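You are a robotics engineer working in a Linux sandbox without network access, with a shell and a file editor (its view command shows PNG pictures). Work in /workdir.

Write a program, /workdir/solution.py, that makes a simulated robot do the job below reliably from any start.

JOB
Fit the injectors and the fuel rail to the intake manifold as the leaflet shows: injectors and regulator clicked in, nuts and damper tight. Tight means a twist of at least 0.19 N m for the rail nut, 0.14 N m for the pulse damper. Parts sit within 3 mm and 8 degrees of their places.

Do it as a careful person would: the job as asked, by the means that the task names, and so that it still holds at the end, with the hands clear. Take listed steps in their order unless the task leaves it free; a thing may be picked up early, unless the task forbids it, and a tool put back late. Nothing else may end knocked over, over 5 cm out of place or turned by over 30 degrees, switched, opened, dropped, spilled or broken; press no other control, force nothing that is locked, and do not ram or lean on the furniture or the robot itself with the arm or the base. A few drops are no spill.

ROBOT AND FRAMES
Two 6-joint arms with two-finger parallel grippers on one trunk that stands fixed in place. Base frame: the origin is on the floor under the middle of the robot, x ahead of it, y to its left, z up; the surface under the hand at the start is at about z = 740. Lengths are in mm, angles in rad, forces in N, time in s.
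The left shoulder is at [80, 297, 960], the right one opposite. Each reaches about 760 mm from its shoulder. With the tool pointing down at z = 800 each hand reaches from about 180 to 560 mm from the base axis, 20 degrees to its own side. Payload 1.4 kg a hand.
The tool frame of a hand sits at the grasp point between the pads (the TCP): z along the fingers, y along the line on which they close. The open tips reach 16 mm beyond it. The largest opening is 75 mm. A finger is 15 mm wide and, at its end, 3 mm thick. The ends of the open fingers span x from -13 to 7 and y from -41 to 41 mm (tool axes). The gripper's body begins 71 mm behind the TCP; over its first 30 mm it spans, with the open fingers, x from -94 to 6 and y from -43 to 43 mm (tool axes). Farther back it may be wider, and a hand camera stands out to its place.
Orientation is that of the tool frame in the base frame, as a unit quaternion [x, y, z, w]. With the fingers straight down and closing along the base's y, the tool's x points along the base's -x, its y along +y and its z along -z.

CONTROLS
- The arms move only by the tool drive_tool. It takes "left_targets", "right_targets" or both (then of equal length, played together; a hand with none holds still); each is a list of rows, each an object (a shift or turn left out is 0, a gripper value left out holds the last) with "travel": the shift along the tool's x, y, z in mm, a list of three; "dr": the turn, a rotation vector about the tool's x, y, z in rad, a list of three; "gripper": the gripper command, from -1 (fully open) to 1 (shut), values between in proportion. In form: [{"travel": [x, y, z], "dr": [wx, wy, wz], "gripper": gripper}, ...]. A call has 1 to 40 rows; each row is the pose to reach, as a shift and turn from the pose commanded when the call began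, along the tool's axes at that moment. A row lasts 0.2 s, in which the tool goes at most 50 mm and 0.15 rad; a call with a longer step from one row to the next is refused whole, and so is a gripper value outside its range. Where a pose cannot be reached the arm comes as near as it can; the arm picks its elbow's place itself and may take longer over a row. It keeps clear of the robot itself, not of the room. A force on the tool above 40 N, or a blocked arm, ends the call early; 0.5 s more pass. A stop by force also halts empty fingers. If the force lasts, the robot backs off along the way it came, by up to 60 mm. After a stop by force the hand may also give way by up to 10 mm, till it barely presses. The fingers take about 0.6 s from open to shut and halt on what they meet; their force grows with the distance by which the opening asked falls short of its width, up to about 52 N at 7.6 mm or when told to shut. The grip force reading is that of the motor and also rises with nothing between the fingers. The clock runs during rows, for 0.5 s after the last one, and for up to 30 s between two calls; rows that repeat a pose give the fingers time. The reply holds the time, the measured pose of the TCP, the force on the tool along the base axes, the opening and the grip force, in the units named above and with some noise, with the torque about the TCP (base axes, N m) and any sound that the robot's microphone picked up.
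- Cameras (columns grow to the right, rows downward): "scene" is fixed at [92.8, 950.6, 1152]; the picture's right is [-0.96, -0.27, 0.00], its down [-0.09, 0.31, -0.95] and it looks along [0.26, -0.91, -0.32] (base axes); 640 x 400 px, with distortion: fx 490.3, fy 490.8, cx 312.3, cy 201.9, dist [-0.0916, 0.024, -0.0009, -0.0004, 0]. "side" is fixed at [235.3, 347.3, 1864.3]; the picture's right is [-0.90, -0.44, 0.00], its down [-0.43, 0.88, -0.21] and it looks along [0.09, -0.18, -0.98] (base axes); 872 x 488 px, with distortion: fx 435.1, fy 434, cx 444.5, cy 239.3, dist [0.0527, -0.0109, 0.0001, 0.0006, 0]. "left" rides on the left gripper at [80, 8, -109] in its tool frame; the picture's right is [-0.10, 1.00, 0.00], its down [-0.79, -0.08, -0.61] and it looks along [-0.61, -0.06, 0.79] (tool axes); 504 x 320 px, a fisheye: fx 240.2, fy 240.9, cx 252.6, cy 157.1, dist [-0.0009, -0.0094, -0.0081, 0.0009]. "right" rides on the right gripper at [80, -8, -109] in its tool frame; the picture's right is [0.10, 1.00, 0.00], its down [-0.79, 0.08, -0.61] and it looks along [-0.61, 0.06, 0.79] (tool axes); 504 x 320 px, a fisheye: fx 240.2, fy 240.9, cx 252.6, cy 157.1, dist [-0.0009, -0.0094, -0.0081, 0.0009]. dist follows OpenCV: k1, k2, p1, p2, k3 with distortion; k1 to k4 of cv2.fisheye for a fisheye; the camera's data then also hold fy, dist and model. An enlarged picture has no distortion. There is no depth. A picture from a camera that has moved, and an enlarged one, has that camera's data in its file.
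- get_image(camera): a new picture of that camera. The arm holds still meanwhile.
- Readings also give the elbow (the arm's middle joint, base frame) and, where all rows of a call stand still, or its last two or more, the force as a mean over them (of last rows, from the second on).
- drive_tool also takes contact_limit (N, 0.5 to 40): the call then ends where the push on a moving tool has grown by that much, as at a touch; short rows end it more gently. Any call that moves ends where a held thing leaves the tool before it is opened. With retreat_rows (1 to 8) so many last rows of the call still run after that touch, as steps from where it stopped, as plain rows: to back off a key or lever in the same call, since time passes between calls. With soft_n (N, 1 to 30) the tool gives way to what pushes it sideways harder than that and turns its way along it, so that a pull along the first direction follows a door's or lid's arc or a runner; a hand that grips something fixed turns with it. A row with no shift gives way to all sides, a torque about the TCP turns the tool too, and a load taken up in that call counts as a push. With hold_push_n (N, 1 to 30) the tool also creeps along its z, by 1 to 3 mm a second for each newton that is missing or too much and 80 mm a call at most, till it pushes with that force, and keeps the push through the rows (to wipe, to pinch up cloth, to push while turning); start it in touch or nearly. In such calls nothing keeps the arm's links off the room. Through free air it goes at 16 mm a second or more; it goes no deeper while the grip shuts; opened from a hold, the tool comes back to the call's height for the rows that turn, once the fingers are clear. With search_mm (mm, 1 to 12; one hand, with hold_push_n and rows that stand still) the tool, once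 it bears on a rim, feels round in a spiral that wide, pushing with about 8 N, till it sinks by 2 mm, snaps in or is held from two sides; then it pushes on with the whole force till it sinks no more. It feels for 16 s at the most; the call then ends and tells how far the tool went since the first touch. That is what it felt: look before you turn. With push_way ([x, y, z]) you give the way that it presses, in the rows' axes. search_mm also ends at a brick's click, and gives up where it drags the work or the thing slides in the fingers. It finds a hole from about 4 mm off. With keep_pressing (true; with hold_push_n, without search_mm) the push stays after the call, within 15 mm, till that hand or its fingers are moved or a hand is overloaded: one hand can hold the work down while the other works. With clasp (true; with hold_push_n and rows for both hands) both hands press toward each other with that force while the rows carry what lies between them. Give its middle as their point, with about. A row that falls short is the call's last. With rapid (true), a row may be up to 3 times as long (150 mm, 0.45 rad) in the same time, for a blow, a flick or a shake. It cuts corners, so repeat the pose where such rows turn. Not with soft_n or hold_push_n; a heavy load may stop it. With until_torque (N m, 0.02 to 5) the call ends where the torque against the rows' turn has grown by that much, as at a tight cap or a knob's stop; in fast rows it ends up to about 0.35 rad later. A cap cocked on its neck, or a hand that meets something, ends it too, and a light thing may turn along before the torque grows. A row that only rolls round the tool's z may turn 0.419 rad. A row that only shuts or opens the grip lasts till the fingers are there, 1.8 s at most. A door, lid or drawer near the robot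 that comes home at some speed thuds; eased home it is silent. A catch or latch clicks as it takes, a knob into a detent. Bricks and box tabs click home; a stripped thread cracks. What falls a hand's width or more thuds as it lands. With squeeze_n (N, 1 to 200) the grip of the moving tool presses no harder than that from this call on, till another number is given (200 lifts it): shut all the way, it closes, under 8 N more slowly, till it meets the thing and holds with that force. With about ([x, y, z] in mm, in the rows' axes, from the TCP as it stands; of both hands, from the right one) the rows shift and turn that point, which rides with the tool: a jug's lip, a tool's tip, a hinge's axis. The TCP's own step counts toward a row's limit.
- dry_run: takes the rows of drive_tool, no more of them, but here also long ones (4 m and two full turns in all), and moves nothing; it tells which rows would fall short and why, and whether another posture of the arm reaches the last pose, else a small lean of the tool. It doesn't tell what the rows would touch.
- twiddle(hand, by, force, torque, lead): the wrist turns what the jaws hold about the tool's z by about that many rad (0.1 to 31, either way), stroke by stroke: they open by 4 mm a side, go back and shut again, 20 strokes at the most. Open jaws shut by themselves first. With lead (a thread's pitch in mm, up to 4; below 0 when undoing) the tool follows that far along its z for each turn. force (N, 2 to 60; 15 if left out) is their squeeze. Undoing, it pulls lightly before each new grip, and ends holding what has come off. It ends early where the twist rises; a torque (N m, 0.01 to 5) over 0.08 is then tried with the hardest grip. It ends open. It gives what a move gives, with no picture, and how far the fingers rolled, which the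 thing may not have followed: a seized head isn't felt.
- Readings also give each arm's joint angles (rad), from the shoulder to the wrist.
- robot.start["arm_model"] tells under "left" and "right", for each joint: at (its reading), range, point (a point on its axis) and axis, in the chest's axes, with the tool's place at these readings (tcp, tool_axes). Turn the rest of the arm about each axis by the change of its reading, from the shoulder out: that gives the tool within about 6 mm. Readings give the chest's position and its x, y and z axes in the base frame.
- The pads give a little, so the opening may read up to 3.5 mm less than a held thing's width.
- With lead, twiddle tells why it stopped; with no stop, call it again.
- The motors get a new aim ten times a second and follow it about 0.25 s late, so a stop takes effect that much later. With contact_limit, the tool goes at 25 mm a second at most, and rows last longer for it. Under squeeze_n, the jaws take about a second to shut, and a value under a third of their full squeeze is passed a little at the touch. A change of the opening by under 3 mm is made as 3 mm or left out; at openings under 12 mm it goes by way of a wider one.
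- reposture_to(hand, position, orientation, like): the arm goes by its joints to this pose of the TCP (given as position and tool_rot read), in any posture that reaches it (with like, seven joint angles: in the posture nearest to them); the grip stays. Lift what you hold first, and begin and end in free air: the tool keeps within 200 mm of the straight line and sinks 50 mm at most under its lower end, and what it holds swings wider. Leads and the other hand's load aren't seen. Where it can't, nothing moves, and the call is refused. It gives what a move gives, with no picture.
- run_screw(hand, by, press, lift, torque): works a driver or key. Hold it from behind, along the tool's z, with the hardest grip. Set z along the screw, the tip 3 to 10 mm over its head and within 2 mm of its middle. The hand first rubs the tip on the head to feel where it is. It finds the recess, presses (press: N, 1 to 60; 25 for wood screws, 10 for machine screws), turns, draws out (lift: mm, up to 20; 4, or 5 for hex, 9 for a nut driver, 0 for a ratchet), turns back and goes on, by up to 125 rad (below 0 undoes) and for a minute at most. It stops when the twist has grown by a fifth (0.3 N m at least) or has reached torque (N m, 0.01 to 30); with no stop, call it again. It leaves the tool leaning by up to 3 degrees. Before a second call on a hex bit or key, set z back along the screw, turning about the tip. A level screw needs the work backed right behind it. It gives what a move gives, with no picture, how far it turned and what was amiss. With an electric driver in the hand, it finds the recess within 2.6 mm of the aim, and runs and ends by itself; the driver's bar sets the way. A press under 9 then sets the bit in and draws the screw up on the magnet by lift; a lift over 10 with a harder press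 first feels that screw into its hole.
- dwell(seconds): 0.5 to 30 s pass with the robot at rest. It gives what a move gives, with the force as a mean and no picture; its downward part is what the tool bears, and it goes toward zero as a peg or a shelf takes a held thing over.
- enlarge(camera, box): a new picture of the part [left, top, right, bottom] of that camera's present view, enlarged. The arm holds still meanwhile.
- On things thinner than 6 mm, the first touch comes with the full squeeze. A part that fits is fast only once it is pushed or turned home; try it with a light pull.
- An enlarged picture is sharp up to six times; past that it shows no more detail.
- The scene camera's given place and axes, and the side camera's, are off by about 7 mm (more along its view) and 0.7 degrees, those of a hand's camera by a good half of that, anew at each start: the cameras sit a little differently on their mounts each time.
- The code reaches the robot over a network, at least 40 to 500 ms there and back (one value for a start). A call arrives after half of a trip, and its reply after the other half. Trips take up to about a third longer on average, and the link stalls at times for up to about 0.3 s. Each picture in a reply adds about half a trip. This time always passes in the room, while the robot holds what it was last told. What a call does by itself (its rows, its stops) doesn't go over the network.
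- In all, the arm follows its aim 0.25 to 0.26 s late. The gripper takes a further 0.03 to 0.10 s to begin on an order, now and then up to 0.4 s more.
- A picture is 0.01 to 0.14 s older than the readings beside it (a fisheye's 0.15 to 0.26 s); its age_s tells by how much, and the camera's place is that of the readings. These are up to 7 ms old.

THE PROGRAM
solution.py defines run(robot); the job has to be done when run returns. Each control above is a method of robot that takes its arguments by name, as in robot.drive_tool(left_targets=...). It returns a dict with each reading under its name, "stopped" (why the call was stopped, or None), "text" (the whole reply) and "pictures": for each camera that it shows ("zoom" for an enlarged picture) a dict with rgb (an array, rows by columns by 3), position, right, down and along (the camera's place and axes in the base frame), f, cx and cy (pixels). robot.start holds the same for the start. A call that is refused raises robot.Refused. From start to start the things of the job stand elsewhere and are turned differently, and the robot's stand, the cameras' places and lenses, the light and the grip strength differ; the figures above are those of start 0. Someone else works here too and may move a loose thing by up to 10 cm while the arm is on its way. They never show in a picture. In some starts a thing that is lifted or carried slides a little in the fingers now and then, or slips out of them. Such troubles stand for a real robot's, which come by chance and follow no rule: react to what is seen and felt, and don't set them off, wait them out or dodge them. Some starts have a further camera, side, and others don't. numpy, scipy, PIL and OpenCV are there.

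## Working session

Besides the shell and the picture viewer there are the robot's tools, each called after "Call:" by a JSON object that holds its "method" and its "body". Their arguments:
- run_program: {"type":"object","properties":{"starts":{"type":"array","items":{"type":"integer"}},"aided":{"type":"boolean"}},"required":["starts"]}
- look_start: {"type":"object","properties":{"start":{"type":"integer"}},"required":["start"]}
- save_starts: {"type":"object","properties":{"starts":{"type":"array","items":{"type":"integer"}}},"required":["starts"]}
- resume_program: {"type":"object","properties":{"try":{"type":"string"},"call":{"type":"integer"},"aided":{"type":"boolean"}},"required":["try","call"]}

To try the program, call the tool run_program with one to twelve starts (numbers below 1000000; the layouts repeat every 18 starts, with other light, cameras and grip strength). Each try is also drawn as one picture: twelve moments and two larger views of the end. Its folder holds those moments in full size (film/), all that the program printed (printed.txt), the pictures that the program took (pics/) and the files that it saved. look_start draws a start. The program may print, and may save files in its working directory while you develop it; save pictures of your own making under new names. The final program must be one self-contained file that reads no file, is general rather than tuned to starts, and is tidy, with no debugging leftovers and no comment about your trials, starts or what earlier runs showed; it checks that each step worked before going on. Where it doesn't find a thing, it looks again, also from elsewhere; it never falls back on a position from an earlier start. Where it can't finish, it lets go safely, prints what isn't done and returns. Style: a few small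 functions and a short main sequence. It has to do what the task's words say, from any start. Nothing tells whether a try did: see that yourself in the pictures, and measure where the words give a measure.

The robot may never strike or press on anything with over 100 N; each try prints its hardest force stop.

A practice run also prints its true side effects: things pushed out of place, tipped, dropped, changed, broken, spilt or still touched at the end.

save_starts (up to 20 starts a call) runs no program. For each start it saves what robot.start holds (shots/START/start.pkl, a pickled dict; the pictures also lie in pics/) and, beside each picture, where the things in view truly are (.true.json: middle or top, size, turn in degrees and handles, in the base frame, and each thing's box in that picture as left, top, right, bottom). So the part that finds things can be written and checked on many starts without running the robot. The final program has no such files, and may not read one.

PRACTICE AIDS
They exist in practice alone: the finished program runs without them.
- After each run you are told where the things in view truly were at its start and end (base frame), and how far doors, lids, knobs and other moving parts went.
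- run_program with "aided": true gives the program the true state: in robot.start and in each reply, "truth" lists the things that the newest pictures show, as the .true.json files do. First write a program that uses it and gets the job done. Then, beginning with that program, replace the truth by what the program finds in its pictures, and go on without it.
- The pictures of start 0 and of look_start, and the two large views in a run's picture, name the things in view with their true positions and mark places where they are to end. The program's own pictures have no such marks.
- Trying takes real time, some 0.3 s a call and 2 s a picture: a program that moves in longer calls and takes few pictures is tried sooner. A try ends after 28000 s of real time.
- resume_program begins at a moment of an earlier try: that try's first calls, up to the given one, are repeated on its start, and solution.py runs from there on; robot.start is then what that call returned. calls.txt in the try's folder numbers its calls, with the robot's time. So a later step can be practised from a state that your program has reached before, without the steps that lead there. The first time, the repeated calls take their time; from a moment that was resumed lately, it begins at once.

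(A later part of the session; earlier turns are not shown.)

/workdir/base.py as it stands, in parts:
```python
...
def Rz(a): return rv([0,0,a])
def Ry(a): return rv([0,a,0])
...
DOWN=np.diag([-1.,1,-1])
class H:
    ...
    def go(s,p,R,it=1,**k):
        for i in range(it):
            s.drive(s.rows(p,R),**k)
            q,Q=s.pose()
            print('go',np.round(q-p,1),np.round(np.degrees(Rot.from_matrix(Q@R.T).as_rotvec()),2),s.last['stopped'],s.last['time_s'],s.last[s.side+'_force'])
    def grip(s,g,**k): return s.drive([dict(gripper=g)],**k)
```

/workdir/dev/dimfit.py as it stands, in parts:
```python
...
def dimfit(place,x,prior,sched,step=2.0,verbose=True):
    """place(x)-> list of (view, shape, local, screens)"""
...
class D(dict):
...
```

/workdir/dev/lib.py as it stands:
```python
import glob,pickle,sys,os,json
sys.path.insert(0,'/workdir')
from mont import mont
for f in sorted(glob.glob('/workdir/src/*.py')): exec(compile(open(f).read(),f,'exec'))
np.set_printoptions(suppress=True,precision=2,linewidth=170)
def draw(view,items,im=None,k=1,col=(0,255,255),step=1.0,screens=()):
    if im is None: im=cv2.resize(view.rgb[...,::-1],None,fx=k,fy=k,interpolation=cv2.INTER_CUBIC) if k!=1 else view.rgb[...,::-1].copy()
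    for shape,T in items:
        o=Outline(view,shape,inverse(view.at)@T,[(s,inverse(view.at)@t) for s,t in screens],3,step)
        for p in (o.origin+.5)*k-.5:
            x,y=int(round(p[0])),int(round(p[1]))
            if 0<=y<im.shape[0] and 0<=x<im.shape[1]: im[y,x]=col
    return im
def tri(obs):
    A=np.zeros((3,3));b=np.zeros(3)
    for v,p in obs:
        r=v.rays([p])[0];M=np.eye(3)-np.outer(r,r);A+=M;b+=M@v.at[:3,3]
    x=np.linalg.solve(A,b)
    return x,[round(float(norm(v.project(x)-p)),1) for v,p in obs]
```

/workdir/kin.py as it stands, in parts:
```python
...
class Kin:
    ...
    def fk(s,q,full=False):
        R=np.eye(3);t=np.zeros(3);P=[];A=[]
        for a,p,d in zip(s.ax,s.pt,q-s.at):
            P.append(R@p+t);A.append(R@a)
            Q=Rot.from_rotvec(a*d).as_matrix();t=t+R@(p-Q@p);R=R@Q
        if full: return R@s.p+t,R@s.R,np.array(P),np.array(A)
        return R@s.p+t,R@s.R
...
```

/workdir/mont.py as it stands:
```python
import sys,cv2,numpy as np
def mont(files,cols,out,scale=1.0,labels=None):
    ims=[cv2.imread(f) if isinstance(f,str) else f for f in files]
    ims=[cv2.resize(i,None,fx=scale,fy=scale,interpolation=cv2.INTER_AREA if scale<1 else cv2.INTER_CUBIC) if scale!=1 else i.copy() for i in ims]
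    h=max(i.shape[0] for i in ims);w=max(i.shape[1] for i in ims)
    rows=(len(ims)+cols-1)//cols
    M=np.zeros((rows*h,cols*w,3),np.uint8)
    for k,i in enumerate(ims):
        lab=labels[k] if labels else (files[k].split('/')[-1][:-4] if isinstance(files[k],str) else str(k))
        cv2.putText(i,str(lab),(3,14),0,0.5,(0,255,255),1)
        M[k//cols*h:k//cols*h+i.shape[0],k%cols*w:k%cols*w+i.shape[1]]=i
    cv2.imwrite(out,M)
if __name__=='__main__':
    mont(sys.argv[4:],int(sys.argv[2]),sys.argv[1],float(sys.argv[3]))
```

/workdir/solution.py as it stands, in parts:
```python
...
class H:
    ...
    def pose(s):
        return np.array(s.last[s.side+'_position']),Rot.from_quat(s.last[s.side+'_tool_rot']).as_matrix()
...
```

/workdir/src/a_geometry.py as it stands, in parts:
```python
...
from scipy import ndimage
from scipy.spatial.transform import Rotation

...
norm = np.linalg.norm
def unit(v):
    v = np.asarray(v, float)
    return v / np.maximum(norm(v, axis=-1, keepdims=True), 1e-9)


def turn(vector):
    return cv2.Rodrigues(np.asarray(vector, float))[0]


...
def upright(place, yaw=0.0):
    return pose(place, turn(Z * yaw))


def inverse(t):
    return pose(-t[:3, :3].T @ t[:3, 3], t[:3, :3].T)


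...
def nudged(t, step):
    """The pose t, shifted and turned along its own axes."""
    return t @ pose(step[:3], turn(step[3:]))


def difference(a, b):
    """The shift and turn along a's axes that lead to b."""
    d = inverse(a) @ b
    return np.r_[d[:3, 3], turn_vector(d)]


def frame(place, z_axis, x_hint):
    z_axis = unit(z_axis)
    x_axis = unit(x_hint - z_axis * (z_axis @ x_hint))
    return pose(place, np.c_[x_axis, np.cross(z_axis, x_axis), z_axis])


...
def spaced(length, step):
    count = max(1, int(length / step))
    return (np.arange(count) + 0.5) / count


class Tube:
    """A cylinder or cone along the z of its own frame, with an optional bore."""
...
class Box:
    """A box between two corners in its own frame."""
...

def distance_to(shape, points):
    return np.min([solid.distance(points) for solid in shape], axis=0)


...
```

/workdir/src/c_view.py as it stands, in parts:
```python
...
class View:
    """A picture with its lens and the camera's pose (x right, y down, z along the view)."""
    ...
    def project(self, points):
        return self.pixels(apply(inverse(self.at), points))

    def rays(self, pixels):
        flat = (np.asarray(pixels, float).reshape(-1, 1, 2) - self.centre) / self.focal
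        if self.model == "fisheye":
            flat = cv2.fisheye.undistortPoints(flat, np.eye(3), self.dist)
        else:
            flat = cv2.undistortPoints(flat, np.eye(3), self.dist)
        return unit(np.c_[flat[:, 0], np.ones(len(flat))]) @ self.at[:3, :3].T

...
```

```bash
cd /workdir; cat > t.py <<'E'
LOG=[]
def rec(robot,last,cam,box=None,tag=''):
    r=robot.get_image(camera=cam) if box is None else robot.enlarge(camera=cam,box=[int(b) for b in box])
    p=list(r['pictures'].values())[0]
    LOG.append(dict(pic=p,side=cam,read={k:v for k,v in last.items() if k!='pictures'},box=box,tag=tag))
    return p
def zoomat(robot,last,cam,base,P,half,tag=''):
    v=View(base);c=v.project(np.array(P,float));h=half*v.focal[0]/norm(P-v.at[:3,3])
    asp=v.size[1]/v.size[0] if cam in('scene','side') else 1
    b=[max(c[0]-h/asp,0),max(c[1]-h,0),min(c[0]+h/asp,v.size[0]),min(c[1]+h,v.size[1])]
    return rec(robot,last,cam,b,tag)
print=lambda *a:None
def run(robot):
    L=H(robot,'left');R=H(robot,'right');S=robot.start['pictures']
    R.go([380,-300,1000],DOWN@Ry(-.2))
    for Q in (Rz(.29)@DOWN,Rz(.29-1.57)@DOWN,Rz(.29-.8)@DOWN,Rz(.29+1.2)@DOWN):
        L.go([360,230,900],Q,3);rec(robot,L.last,'left',tag='L')
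        for g in (-1,1):
            L.grip(g)
            zoomat(robot,L.last,'scene',S['scene'],np.array([360,230,900])+Q@[-20,0,-110],170,'hand')
            zoomat(robot,L.last,'scene',S['scene'],np.array([360,230,900])+Q@[-20,0,-30],65,'finger')
        L.grip(-1)
    for h,P,half,Qs in ((L,[364,306,749],50,[DOWN@Ry(.2),Rz(-1.3)@DOWN@Ry(-.3),Rz(1)@DOWN]),(L,[440,343,772],50,[DOWN@Ry(.2)]),(R,[573,-301,758],35,[DOWN@Ry(-.1),Rz(1.2)@DOWN@Ry(-.2),Rz(-1.0)@DOWN@Ry(-.2)]),(R,[370,-285,771],45,[Rz(.6)@DOWN@Ry(.1),Rz(1.5)@DOWN@Ry(-.5)]),(R,[315,-300,781],65,[Rz(.4)@DOWN@Ry(.3),Rz(1.5)@DOWN@Ry(-.5)])):
        P=np.array(P,float)
        for Q in Qs:
            c=P-Q@unit([-.25,0,1])*(250 if h is R else 200)
            p=c-Q@[80,0,-109];p[2]=max(p[2],915 if h is R else 830)
            h.go(p,Q,2);b=rec(robot,h.last,h.side,tag='wide')
            b=dict(b);v=View(b);T=nudged(v.given,[0,0,0,.07,-.04 if h is R else .02,.05]);b.update(position=T[:3,3],right=T[:3,0],along=T[:3,2])
            zoomat(robot,h.last,h.side,b,P,half*1.2,'part')
        h.go([330,450 if h is L else -300,1000],DOWN@Ry(-.2))
    pickle.dump((robot.start,LOG),open('log.pkl','wb'))
E
cat src/[abc]_*.py base.py t.py > solution.py
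```

```text
(no output)
```

Call:
{"method": "run_program", "body": {"starts": [0]}}

```text
start 0: the program ran to its end; ended at 109 s after 94 calls; force stops 0; side effects: none; picture: runs/005_start0/film.png
truly, at the start (base frame, mm): injector seal middle [427.0, 391.0, 772.0], turned -90.0 degrees; injector seal middle [452.0, 359.0, 772.0], turned -90.0 degrees; injector seal middle [428.0, 327.0, 772.0], turned -90.0 degrees; injector seal middle [452.0, 295.0, 772.0], turned -90.0 degrees; rail spacer middle [319.0, -248.0, 783.0], turned -103.0 degrees; rail spacer middle [308.0, -297.0, 783.0], turned -103.0 degrees; fuel rail middle [314.0, 38.0, 777.0], turned -90.0 degrees; fuel injector middle [364.0, 306.0, 749.0], turned -13.0 degrees; fuel injector middle [533.0, 253.0, 749.0], turned -42.0 degrees; fuel injector middle [297.0, 401.0, 749.0], turned -86.0 degrees; fuel injector middle [378.0, 73.0, 753.0], turned -173.0 degrees; rail nut middle [377.0, -261.0, 771.0], turned -103.0 degrees; rail nut middle [366.0, -310.0, 771.0], turned -103.0 degrees; pressure regulator middle [573.0, -301.0, 758.0], turned 25.0 degrees; pulse damper middle [328.0, -346.0, 781.0], turned -103.0 degrees; yellow nut driver middle [441.0, -365.0, 808.0], turned -103.0 degrees
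truly, at the end (base frame, mm): injector seal middle [427.0, 391.0, 772.0], turned -90.0 degrees; injector seal middle [452.0, 359.0, 772.0], turned -90.0 degrees; injector seal middle [428.0, 327.0, 772.0], turned -90.0 degrees; injector seal middle [452.0, 295.0, 772.0], turned -90.0 degrees; rail spacer middle [319.0, -248.0, 783.0], turned -103.0 degrees; rail spacer middle [308.0, -297.0, 783.0], turned -103.0 degrees; fuel rail middle [314.0, 38.0, 777.0], turned -90.0 degrees; fuel injector middle [364.0, 306.0, 749.0], turned -13.0 degrees; fuel injector middle [533.0, 253.0, 749.0], turned -42.0 degrees; fuel injector middle [297.0, 401.0, 749.0], turned -86.0 degrees; fuel injector middle [378.0, 73.0, 753.0], turned -173.0 degrees; rail nut middle [377.0, -261.0, 771.0], turned -103.0 degrees; rail nut middle [366.0, -310.0, 771.0], turned -103.0 degrees; pressure regulator middle [573.0, -301.0, 758.0], turned 25.0 degrees; pulse damper middle [328.0, -346.0, 781.0], turned -103.0 degrees; yellow nut driver middle [441.0, -365.0, 808.0], turned -103.0 degrees
```

```bash
cd /workdir; python3 - <<'E'
import pickle,glob
from mont import *
s,L=pickle.load(open(sorted(glob.glob('runs/*/log.pkl'))[-1],'rb'))
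im=lambda i:L[i]['pic']['rgb'][...,::-1].copy()
g=lambda a:(255*(a/255.)**.6).astype('uint8')
I=[1,2,4,6,7,9,11,12,16]
mont([g(im(i)) for i in I],3,'/tmp/a.png',1,labels=I)
I=[i for i,l in enumerate(L) if l['tag']=='part']
mont([im(i) for i in I],4,'/tmp/b.png',1,labels=I)
E
```

```text
(no output)
```

View /tmp/a.png

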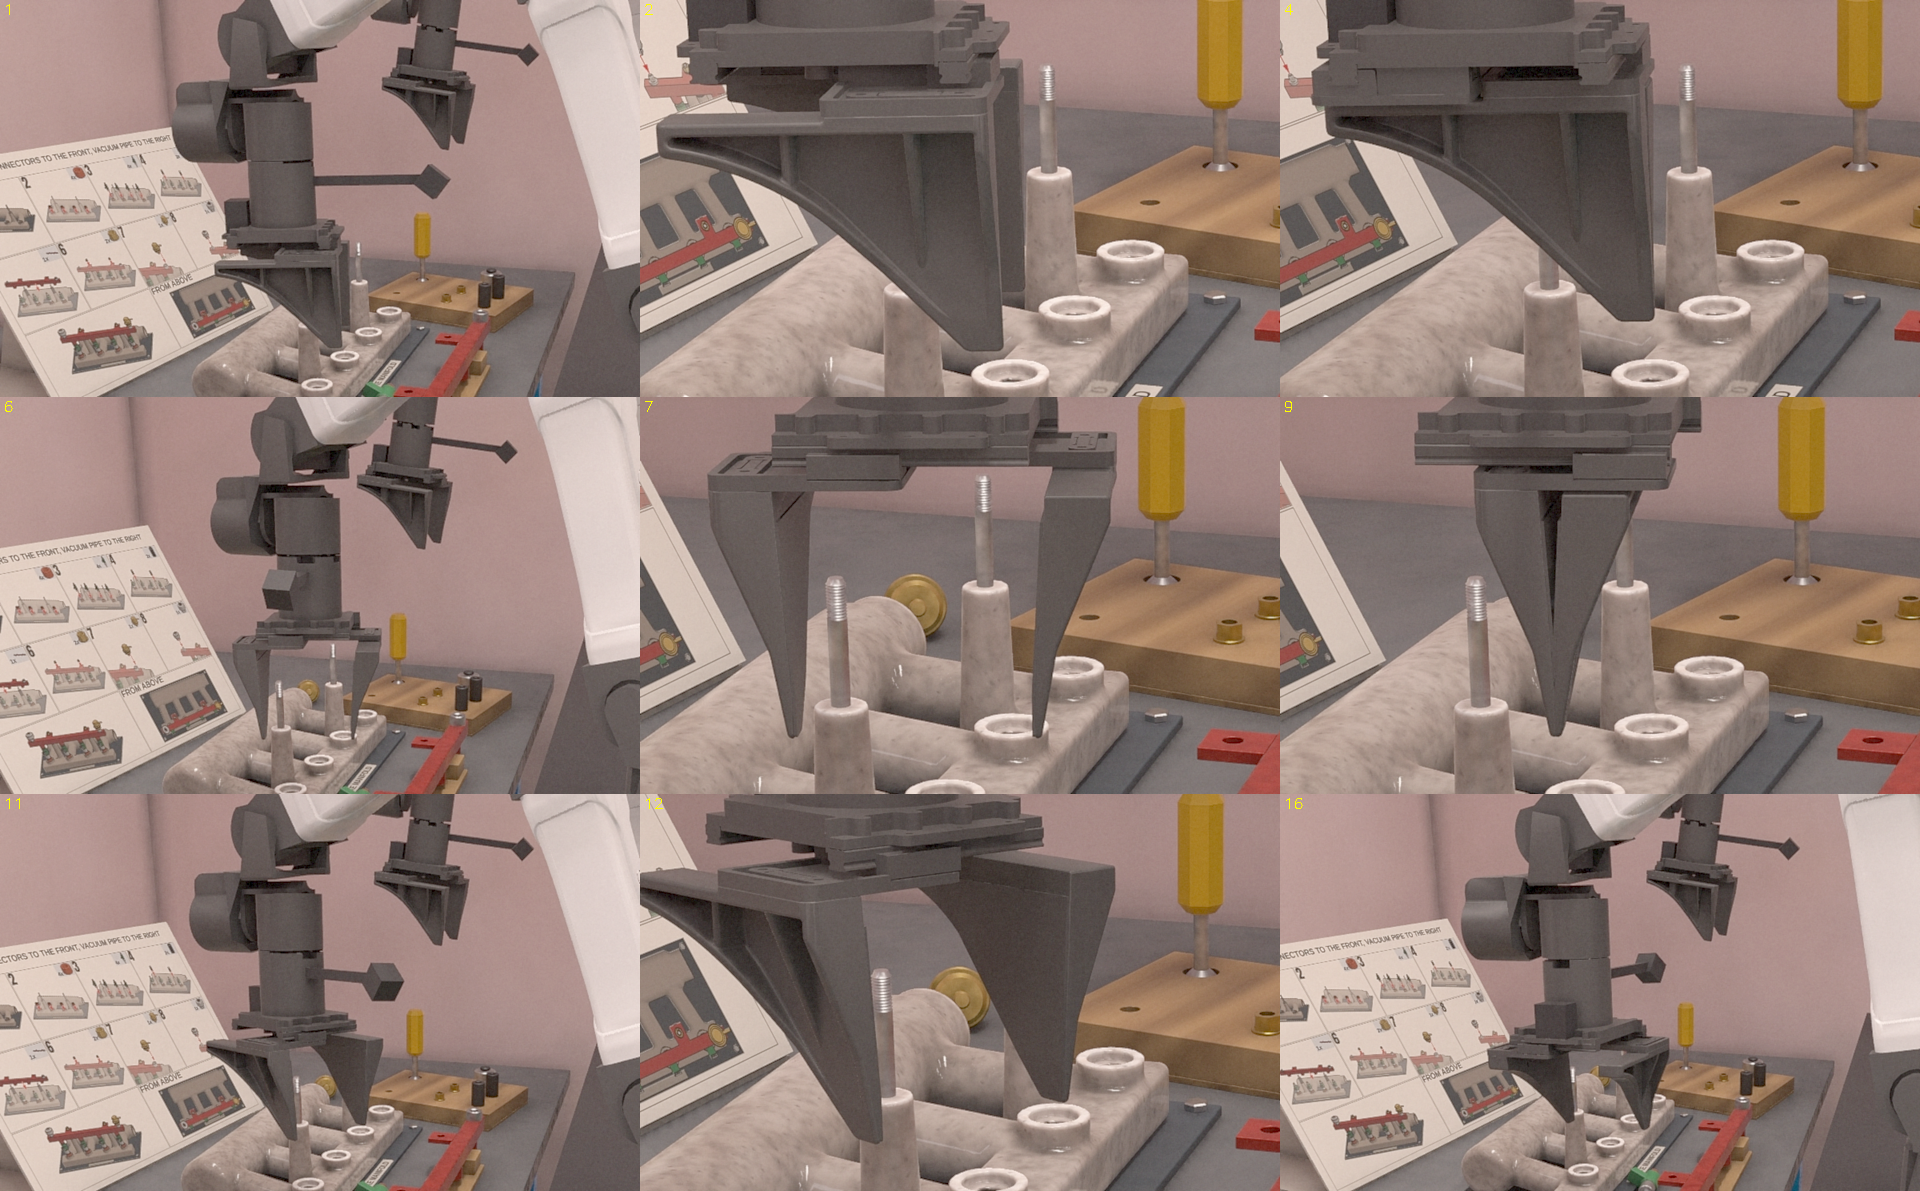

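View /tmp/b.png

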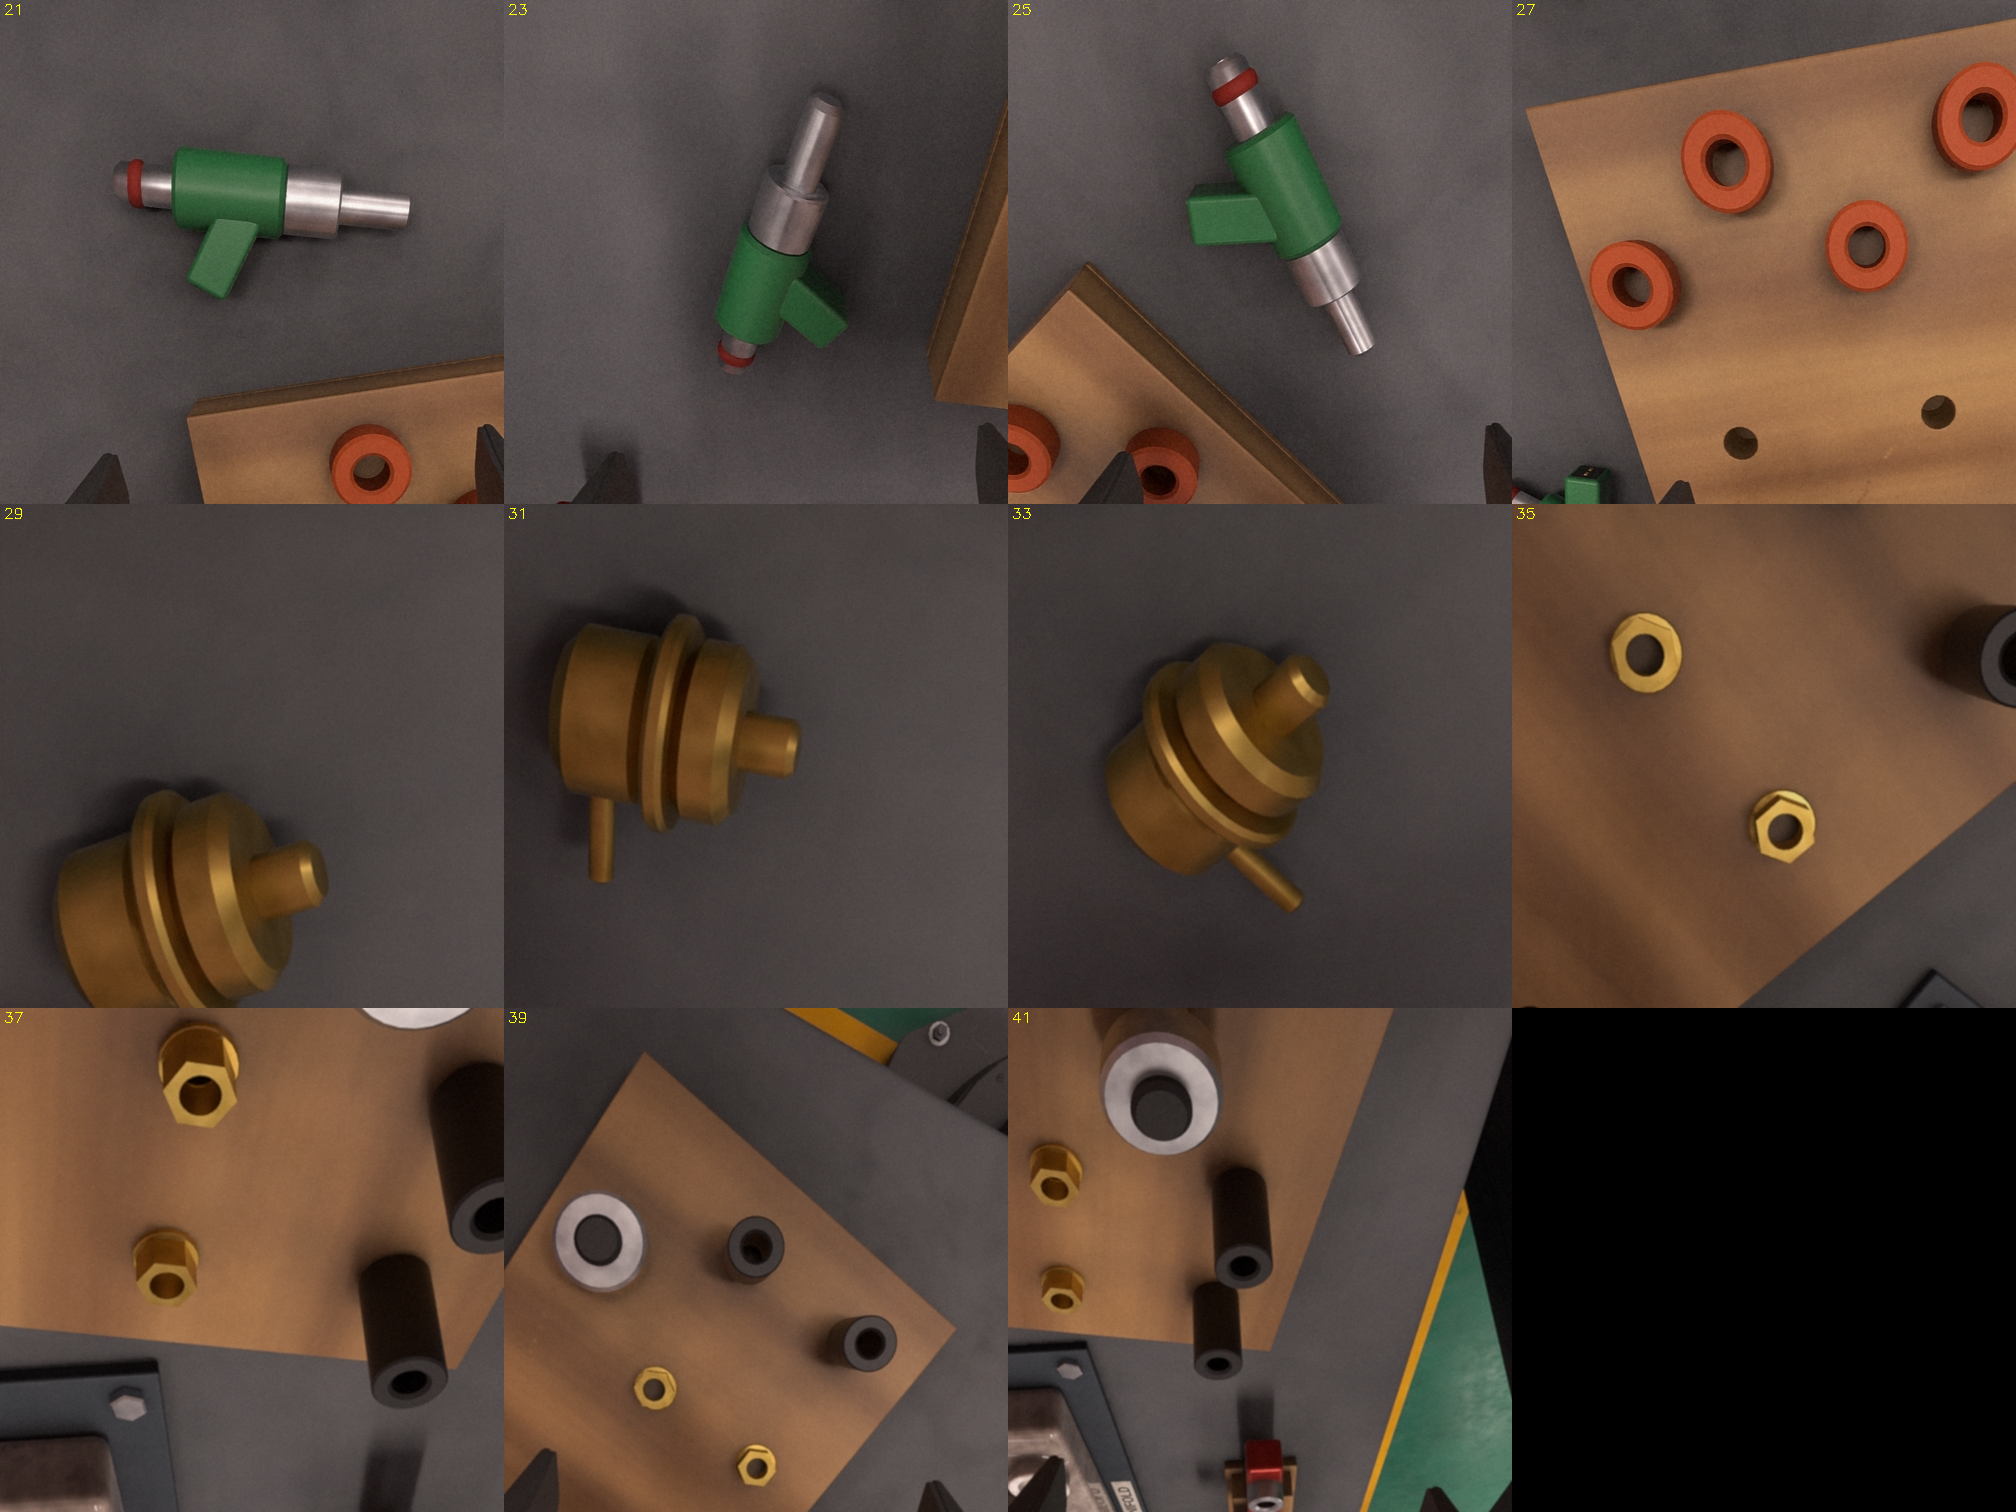

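```bash
cd /workdir
cat > dev/g1.py <<'E'
from lib import *
s,L=pickle.load(open('/workdir/runs/005_start0/log.pkl','rb'))
from kin import Kin,J
from scipy.optimize import least_squares
data=pickle.load(open('/tmp/k1.pkl','rb'))
def calib(side):
    K=Kin(s,side);D=[d for d in data if d[0]==side]
    def model(x,q,given): return pose(x[12:15],turn(x[15:18]))@nudged(pose(*K.fk(q+x[:6]))@inverse(pose(*K.fk(q)))@given,x[6:12])
    pr=np.r_[[.02,.02,.02,.06,.06,.06],[3]*3,[.006]*3,[15]*3,[.02]*3]
    f=lambda x:np.array([difference(d[3],model(x*pr,np.array(d[1][side+'_joint angles'])[J],d[2])) for d in D])
    x=least_squares(lambda x:np.r_[(f(x)/[.4,.4,.4,.002,.002,.002]).ravel(),x],np.zeros(18)).x*pr
    return lambda l,given=None:model(x,np.array(l['read'][side+'_joint angles'])[J],View(l['pic']).given if given is None else given)
C={k:calib(k) for k in('left','right')}
MOUNT={'left':frame([80,8,-109],[-.61,-.06,.79],np.array([-.1,1,0])),'right':frame([80,-8,-109],[-.61,.06,.79],np.array([.1,1,0]))}
cam=np.array([-0.41,2.42,-0.18,0,0,0]);cam[3:]=np.load('/tmp/cam0.npy')[9:]
if __name__=='__main__':
    V={};T={}
    for i in (0,5,10,15):
        for j in range(1,5):
            v=View(L[i+j]['pic']);v.at=inverse(C['left'](L[i])@inverse(MOUNT['left']))@nudged(v.given,cam);V[i+j]=v
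    I=[1,2,4,6,7,9,11,12,16]
    def o(x,y): return V[I[int(y//397)*3+int(x//640)]],np.array([x%640,y%397])
    def pl(p,ax,val):
        v,q=o(*p);r=v.rays([q])[0];c=v.at[:3,3];return c+r*(val-c[ax])/r[ax]
    print('tri',tri([o(1000,349),o(882,1141),o(1039,736)]),tri([o(1068,1099),o(790,736)]),tri([o(1115,868),o(709,476)]),tri([o(432,181),o(277,590),o(384,981),o(1650,968)]))
    for p in [(964,349),(1001,349),(992,105),(900,282),(840,222),(790,185),(730,163),(660,152),(660,120),(680,50),(1008,30)]: print('side',pl(p,1,42 if p[1]>200 else 48))
    for p in [(1618,319),(1653,319),(1650,90),(1560,255),(1500,198),(1440,158),(1330,132),(1315,60)]: print('side closed',pl(p,1,3 if p[1]>150 else 10))
    for p in [(710,480),(712,525),(775,675),(787,733),(778,492),(793,735),(1115,490),(1109,527),(1054,675),(1043,735),(1046,497),(1034,735),(772,425),(1057,425),(1550,735),(1565,735),(1541,495),(1559,495),(1477,525),(1621,527),(1535,680),(1575,680)]: print('front',pl(p,0,5))
    for p in [(414,181),(450,181),(432,163),(432,199),(248,180),(314,180),(226,200),(226,228),(245,100),(303,100),(174,90),(180,150),(218,20),(315,70),(224,240),(343,235)]: print('hand',pl(p,1,0))
    for p in [(263,590),(293,590),(277,600),(341,600)]:print('cam',pl(p,0,85))
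    for i in (1,3):print(L[i]['read']['left_finger_gap'])
E
cd dev; python3 g1.py
```

```text
tri (array([-18.13, -15.54,  26.6 ]), [56.0, 83.8, 67.3]) (array([86.68, 28.04, -7.05]), [9.2, 9.4]) (array([123.62,  40.68, -83.24]), [3.7, 3.8]) (array([  88.51,    8.45, -120.39]), [0.8, 4.1, 1.9, 2.1])
side [-4.77 42.   13.57]
side [ 6.86 42.   13.9 ]
side [  8.74  48.   -64.57]
side [-23.53  42.    -8.66]
side [-40.93  42.   -28.32]
side [-54.44  48.   -41.63]
side [-72.27  48.   -48.99]
side [-93.37  48.   -53.02]
side [-92.5   48.   -62.89]
side [-84.59  48.   -84.06]
side [ 14.77  48.   -87.23]
side closed [-4.24  3.   14.05]
side closed [ 7.31  3.   14.38]
side closed [ 10.87  10.   -62.9 ]
side closed [-22.06   3.    -8.15]
side closed [-40.45   3.   -27.75]
side closed [-59.03   3.   -41.53]
side closed [-92.39  10.   -52.31]
side closed [-95.2   10.   -75.61]
front [  5.    62.15 -67.06]
front [  5.    62.3  -52.89]
front [ 5.   44.89 -4.54]
front [ 5.   41.98 14.48]
front [  5.    41.09 -63.03]
front [ 5.   40.09 15.17]
front [  5.   -64.26 -62.36]
front [  5.   -62.18 -50.72]
front [  5.   -43.87  -3.45]
front [  5.   -39.91  16.15]
front [  5.   -42.64 -60.43]
front [  5.   -37.03  16.11]
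front [  5.    41.94 -83.97]
front [  5.   -46.58 -82.87]
front [ 5.    2.65 15.62]
front [ 5.   -2.15 15.68]
front [  5.     2.68 -61.62]
front [  5.    -2.95 -61.55]
front [  5.    23.1  -52.41]
front [  5.   -22.04 -51.22]
front [ 5.    6.78 -2.44]
front [ 5.   -5.96 -2.29]
hand [  72.49    0.   -120.29]
hand [ 103.34    0.   -119.39]
hand [  88.31    0.   -135.02]
hand [  87.51    0.   -104.51]
hand [ -69.79    0.   -125.3 ]
hand [ -13.19    0.   -123.64]
hand [ -90.1     0.   -108.83]
hand [-92.15   0.   -84.68]
hand [ -67.11    0.   -191.6 ]
hand [ -18.46    0.   -190.17]
hand [-125.88    0.   -201.43]
hand [-125.66    0.   -152.17]
hand [ -84.25    0.   -255.65]
hand [  -6.96    0.   -213.97]
hand [-94.78   0.   -74.26]
hand [  9.23   0.   -75.62]
cam [  85.     22.53 -119.59]
cam [  85.     -0.14 -119.31]
cam [  85.     12.27 -111.97]
cam [  85.    -36.21 -111.36]
75.1
0.0
```

```bash
cd /workdir; python3 - <<'E'
s=open('src/a_geometry.py').read()
s=s.replace("from scipy.spatial.transform import Rotation","from scipy.spatial import ConvexHull\nfrom scipy.spatial.transform import Rotation")
s=s.replace('''def distance_to(shape''','''class Hull:
    """The convex solid round some corners; its edges are the given pairs of them."""

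    def __init__(self, corners, edges=(), colour=None):
        self.corners, self.edges, self.colour = np.array(corners, float), list(edges), colour
        self.planes = np.unique(ConvexHull(self.corners).equations.round(6), axis=0)
        self.middle = (self.corners.min(0) + self.corners.max(0)) / 2
        self.reach = norm(self.corners - self.middle, axis=1).max()

    def distance(self, points):
        return (points @ self.planes[:, :3].T + self.planes[:, 3]).max(-1)

    def outline(self, eye, step):
        points, tangents = [np.zeros((0, 3))], [np.zeros((0, 3))]
        for p, q in (self.corners[list(pair)] for pair in self.edges):
            s = spaced(round(norm(q - p)), step)[:, None]
            points.append(p + s * (q - p))
            tangents.append(unit(q - p) + 0 * s)
        return np.vstack(points), np.vstack(tangents)


def hexagon(z0, z1, flats, colour=None):
    """A hexagonal prism with two of its corners on the x axis."""
    corners = [turn(Z * k * np.pi / 3) @ [flats / 3 ** 0.5, 0, z] for z in (z0, z1) for k in range(6)]
    return Hull(corners, [e for k in range(6) for e in ((k, k + 6), (k + 6, (k + 1) % 6 + 6))], colour)


def distance_to(shape''')
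open('src/a_geometry.py','w').write(s)
E
cat > dev/m3.py <<'E'
from dimfit import *
from g1 import C,L
from scipy.optimize import least_squares
I=[21,23,25,27,29,31,33,35,37,39,41]
V={}
for i in I:
    V[i]=View(L[i]['pic']);V[i].at=C[L[i]['side']](L[i])
def o(x,y): return V[I[int(y//504)*4+int(x//504)]],np.array([x%504,y%504])
def T(*ps): return tri([o(*p) for p in ps])
tip=T((410,211),(826,101),(1364,349));top=T((113,183),(735,369),(1224,58));con=T((206,288),(835,335),(1190,215));print(tip,top,con,norm(tip[0]-top[0]))
stem=T((316,872),(793,747),(1311,684));pipe=T((601,879),(1296,905));print(stem,pipe)
def inj(d):
    return [Tube(0,1.2,d.ir0-1,d.ir0,edges='0'),Tube(1.2,d.i1,d.ir0,edges='s'),Tube(d.i1,d.i2,d.ir1,edges='0s'),Tube(d.i2,d.i3,d.ir2),Tube(d.i3,d.io0,d.ir3,edges='s'),Tube(d.io0,d.io1,d.iro),Tube(d.io1,80,5.2,d.ir4,edges='1s'),Box([-d.cw,-d.ct,0],[d.cw,d.ct,d.cl],at=pose([0,0,d.cz],turn(-Y*d.ca)))]
def reg(d):
    return [Tube(0,1,d.r0-1,d.r0,edges='0'),Tube(1,d.z1,d.r0,edges='s'),Tube(d.z1,d.z2,d.r1,d.r2,edges='s'),Tube(d.z2,d.z3,d.r2,edges='0s'),Tube(d.z3,d.z4,d.r2,edges='s'),Tube(d.z4,d.z5,17.5),Tube(d.z5,d.z6,d.r3,edges='1s'),Tube(d.z6,43,d.r3,d.r4,edges='1s'),Tube(10,d.pl,d.pr,at=pose([0,0,d.pz])@TO_X,edges='1s')]
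def nut(d): return [Tube(0,d.nf,8.5,edges='1'),hexagon(d.nf,10,d.af),Tube(9,10,d.nb,edges='1')]
def spacer(d): return [Tube(0,34,d.sr,bore=d.sb)]
def damper(d): return [hexagon(0,d.d0,d.daf),Tube(d.d0,d.d1,d.dr,edges='01s'),Tube(d.d1,d.d2,d.dr,d.dr2,edges='1'),Tube(d.d2,30,d.dc,edges='1s')]
def seal(d): return [Tube(0,13,d.er,bore=d.eb)]
d0=D(i1=18.6,i2=33.5,i3=64,ir0=4.4,ir1=8,ir2=10,ir3=5.3,ir4=3.5,io0=72,io1=76,iro=6,cw=5.2,ct=6.5,cl=27,cz=42,ca=1.05,
 r0=4.7,z1=10,z2=12,r1=13,r2=15,z3=19,z4=22,z5=25,z6=41,r3=14,r4=12,pl=32.5,pr=2,pz=36,nf=1.5,af=13,nb=4,sr=9.3,sb=4.7,d0=9,daf=19,d1=25,dr=16,d2=27,dr2=14,dc=7.7,er=11,eb=5.2)
keys=list(d0)
ax=-np.array([np.sin(np.radians(104))*0,0,0])
Pi=frame(tip[0],top[0]-tip[0],tip[0]-con[0])
c=np.array([573,-301,758.]);back=T((566,712),(1133,806),(105,940));print(back)
a=unit(back[0]-stem[0]);a[2]=0;a=unit(a)*np.cos(.244)-Z*np.sin(.244)
Pr=frame(stem[0],a,pipe[0]-stem[0])
objs=[(inj,Pi,[21,23,25]),(reg,Pr,[29,31,33]),(nut,upright([377,-261,766],np.radians(-103)),[35,37,39,41]),(nut,upright([366,-310,766],np.radians(-103)),[35,37,39,41]),(spacer,pose([319,-248,766]),[37,39,41]),(spacer,pose([308,-297,766]),[39,41]),(damper,upright([328,-346,766],np.radians(-103)),[39,41])]+[(seal,pose([x,y,766]),[27]) for x,y in((427.5,391),(451.5,359),(427.5,327),(451.5,295))]
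A0={i:V[i].at for i in I};n=6*(len(I)+len(objs))
def place(x):
    d=D(zip(keys,x[n:]));out=[]
    for k,i in enumerate(I):V[i].at=nudged(A0[i],x[6*k:6*k+6])
    for k,(f,P,vs) in enumerate(objs):
        sh=f(d);P=nudged(P,x[6*(len(I)+k):][:6])
        out+=[(V[i],sh,inverse(V[i].at)@P,[]) for i in vs]
    return out
x=np.r_[np.zeros(n),list(d0.values())]
pr=np.r_[np.tile([1.5,1.5,1,.003,.003,.003],len(I)),np.tile([2,2,2,.03,.03,.1],2),np.tile([.5,.5,.05,1e-4,1e-4,.1],len(objs)-2),[1e-3]*len(keys)]
x,sd=dimfit(place,x,pr,[(30,6),(14,3)],1.5)
pr[n:]=[.05 if k=='ca' else .7 for k in keys]
x,sd=dimfit(place,x,pr,[(8,2),(4,1.2)],1.5)
print(', '.join(f'{k}={v:.2f}' for k,v,s in zip(keys,x[n:],sd[n:])));print(x[:n].reshape(-1,6)[:,:3].ravel(),x[:n].reshape(-1,6)[len(I):,5])
ims={}
for v,sh,l,_ in place(x): ims[id(v)]=draw(v,[(sh,v.at@l)],ims.get(id(v)),step=.7)
mont([ims[id(V[i])] for i in (21,25,31,33,35,37,41,27)],4,'/tmp/a.png')
E
cd dev; time python3 m3.py
```

```text
(array([360.61, 350.36, 754.43]), [3.5, 7.0, 3.6]) (array([343.39, 273.46, 753.97]), [2.8, 9.3, 10.1]) (array([372.3 , 291.96, 756.09]), [4.6, 7.7, 7.3]) 78.80846568026158
(array([ 555.94, -288.64,  797.11]), [149.4, 75.6, 71.1]) (array([ 599.33, -304.  ,  758.78]), [0.3, 0.3])
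(array([ 566.43, -320.93,  797.84]), [73.6, 79.0, 148.7])
span 30 n 3749 w 0.74 rms 3.52
span 14 n 3736 w 0.73 rms 1.55
span 8 n 3730 w 0.72 rms 1.01
span 4 n 3762 w 0.66 rms 0.79
i1=19.74, i2=34.22, i3=62.76, ir0=3.83, ir1=8.10, ir2=9.95, ir3=5.23, ir4=3.50, io0=72.33, io1=75.83, iro=5.44, cw=5.60, ct=7.56, cl=26.59, cz=43.08, ca=1.13, r0=5.25, z1=10.05, z2=11.61, r1=12.96, r2=15.01, z3=19.00, z4=22.40, z5=25.52, z6=40.44, r3=14.14, r4=12.00, pl=32.50, pr=1.71, pz=35.84, nf=1.13, af=14.08, nb=4.15, sr=9.29, sb=5.08, d0=10.04, daf=19.00, d1=23.26, dr=14.99, d2=26.45, dr2=14.59, dc=7.88, er=11.15, eb=5.15
[-0.61  0.88 -0.23 -1.02 -1.4  -0.68 -0.76  0.52 -0.93 -4.    2.33  0.7  -0.66 -0.39  0.35  0.86  0.    0.11 -0.46  0.28  0.09 -1.31  3.44 -0.07 -4.13  1.16 -2.31 -2.72
  3.16 -1.96 -4.5   2.47 -1.51 -0.7   4.76 -0.31 -1.06  0.79 -1.1  -0.    0.21 -0.02  0.06  0.16  0.01 -0.66  0.61  0.   -0.69  0.51  0.04  0.23 -0.62 -0.05 -0.62  0.95
  0.    0.05  0.42 -0.   -0.14 -0.25  0.    0.46 -0.63 -0.  ] [-0.16  0.04 -0.01  0.19  0.    0.    0.    0.    0.    0.    0.  ]
real	0m10.879s
user	0m11.454s
sys	0m0.114s
```

View /tmp/a.png

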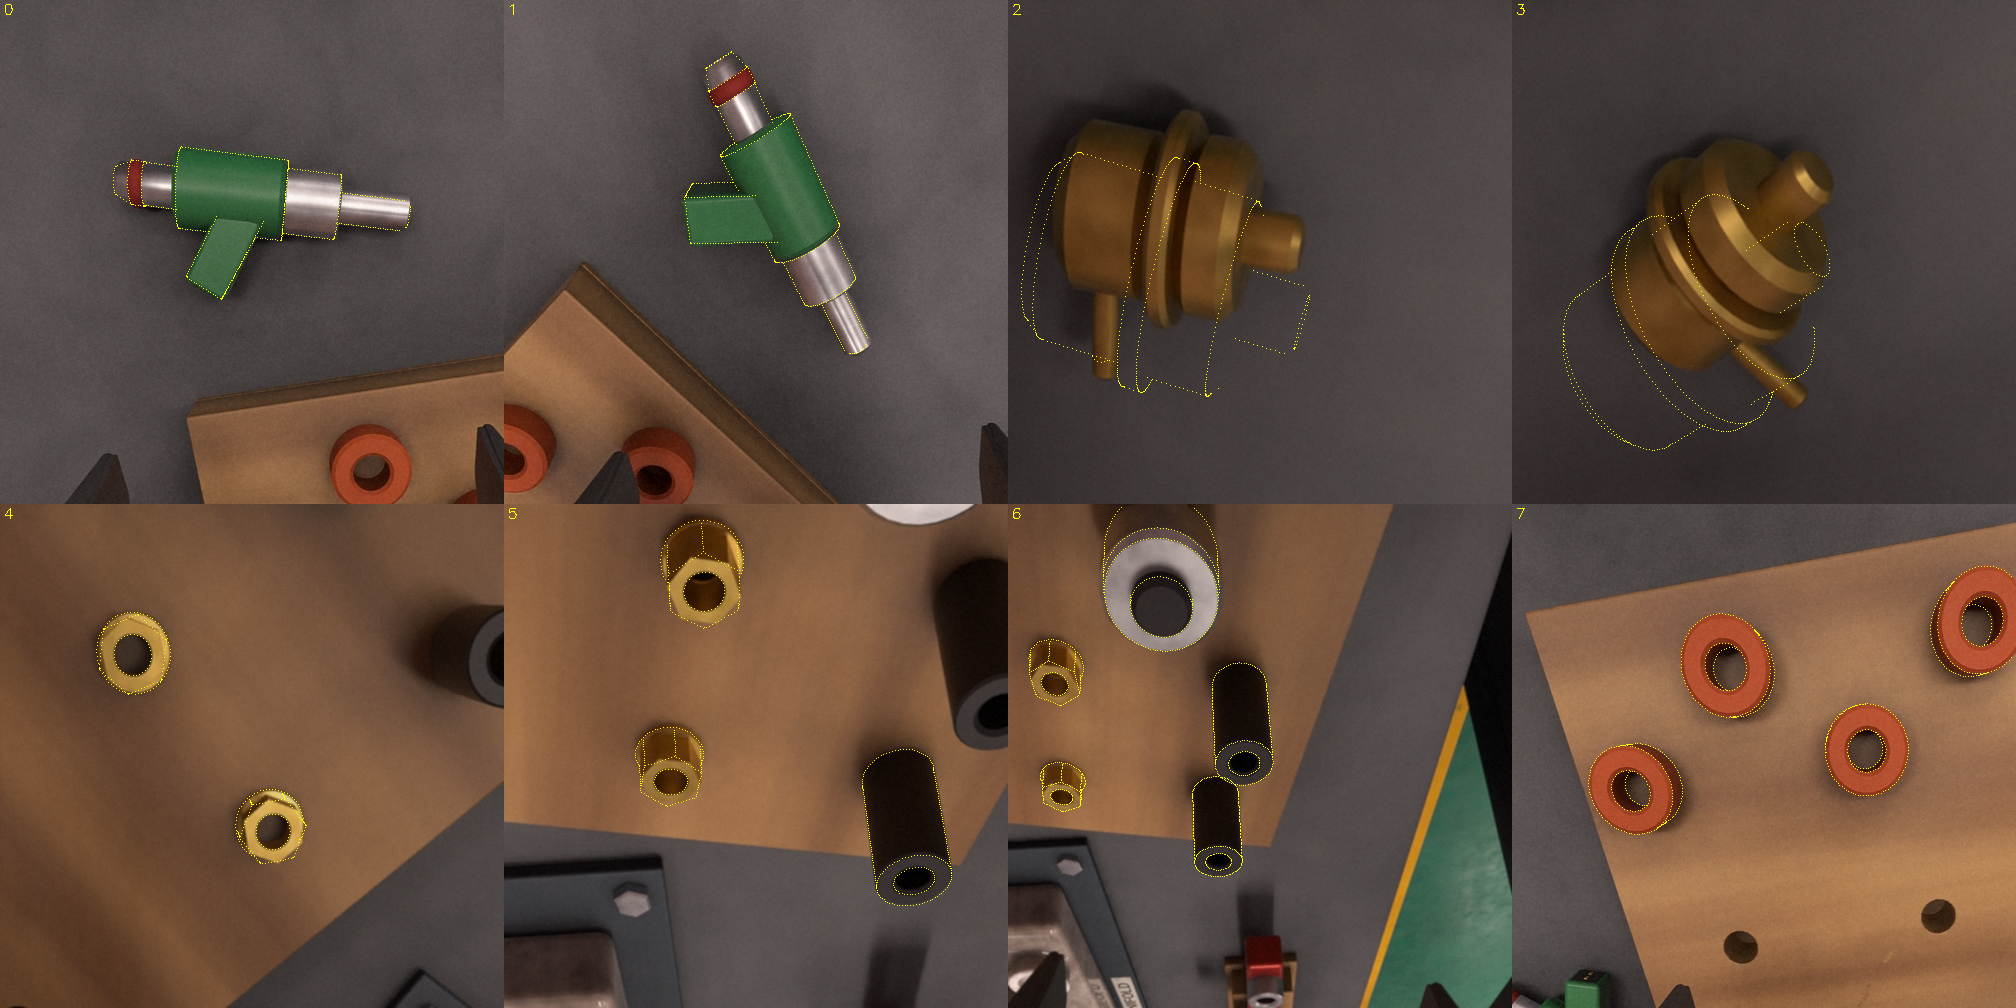

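```bash
cd /workdir/dev; python3 - <<'E'
s=open('m3.py').read()
s=s.replace("stem=T((316,872),(793,747),(1311,684))","stem=T((793,747),(1311,684))").replace("back=T((566,712),(1133,806),(105,940))","back=T((566,712),(1143,796))").replace("(reg,Pr,[29,31,33])","(reg,Pr,[31,33])").replace("766],np.radians(-103)),[35","766],np.radians(-73)),[35")
s=s.replace("i1=18.6,i2=33.5,i3=64,ir0=4.4","i1=19.7,i2=34,i3=63,ir0=4.4").replace("cw=5.2,ct=6.5,cl=27,cz=42,ca=1.05","cw=5.6,ct=7.5,cl=26.5,cz=43,ca=1.13").replace("(21,25,31,33,35,37,41,27)],4","(23,31,33,37)],4")
open('m3.py','w').write(s)
E
python3 m3.py | head -9
```

```text
(array([360.61, 350.36, 754.43]), [3.5, 7.0, 3.6]) (array([343.39, 273.46, 753.97]), [2.8, 9.3, 10.1]) (array([372.3 , 291.96, 756.09]), [4.6, 7.7, 7.3]) 78.80846568026158
(array([ 556.66, -287.21,  767.38]), [4.0, 4.2]) (array([ 599.33, -304.  ,  758.78]), [0.3, 0.3])
(array([ 571.31, -323.78,  758.67]), [14.6, 13.9])
span 30 n 3569 w 0.81 rms 3.2
span 14 n 3549 w 0.83 rms 1.34
span 8 n 3544 w 0.82 rms 0.87
span 4 n 3548 w 0.78 rms 0.71
i1=19.79, i2=34.22, i3=62.74, ir0=3.79, ir1=8.09, ir2=9.97, ir3=5.20, ir4=3.50, io0=72.34, io1=75.85, iro=5.49, cw=5.59, ct=7.64, cl=26.50, cz=43.32, ca=1.14, r0=4.88, z1=10.19, z2=12.75, r1=12.78, r2=15.20, z3=19.00, z4=21.10, z5=24.99, z6=40.50, r3=14.17, r4=11.38, pl=32.50, pr=2.41, pz=36.39, nf=0.60, af=13.35, nb=4.15, sr=9.29, sb=5.08, d0=10.02, daf=19.00, d1=23.22, dr=14.98, d2=26.41, dr2=14.58, dc=7.87, er=11.15, eb=5.15
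[-0.61  0.85 -0.13 -1.11 -1.22 -0.71 -0.72  0.58 -0.91 -4.    2.33  0.7   0.    0.    0.   -1.44 -0.25 -0.29  0.54  1.15 -1.49 -1.5   3.38  0.06 -3.98  1.44 -2.43 -2.63
```

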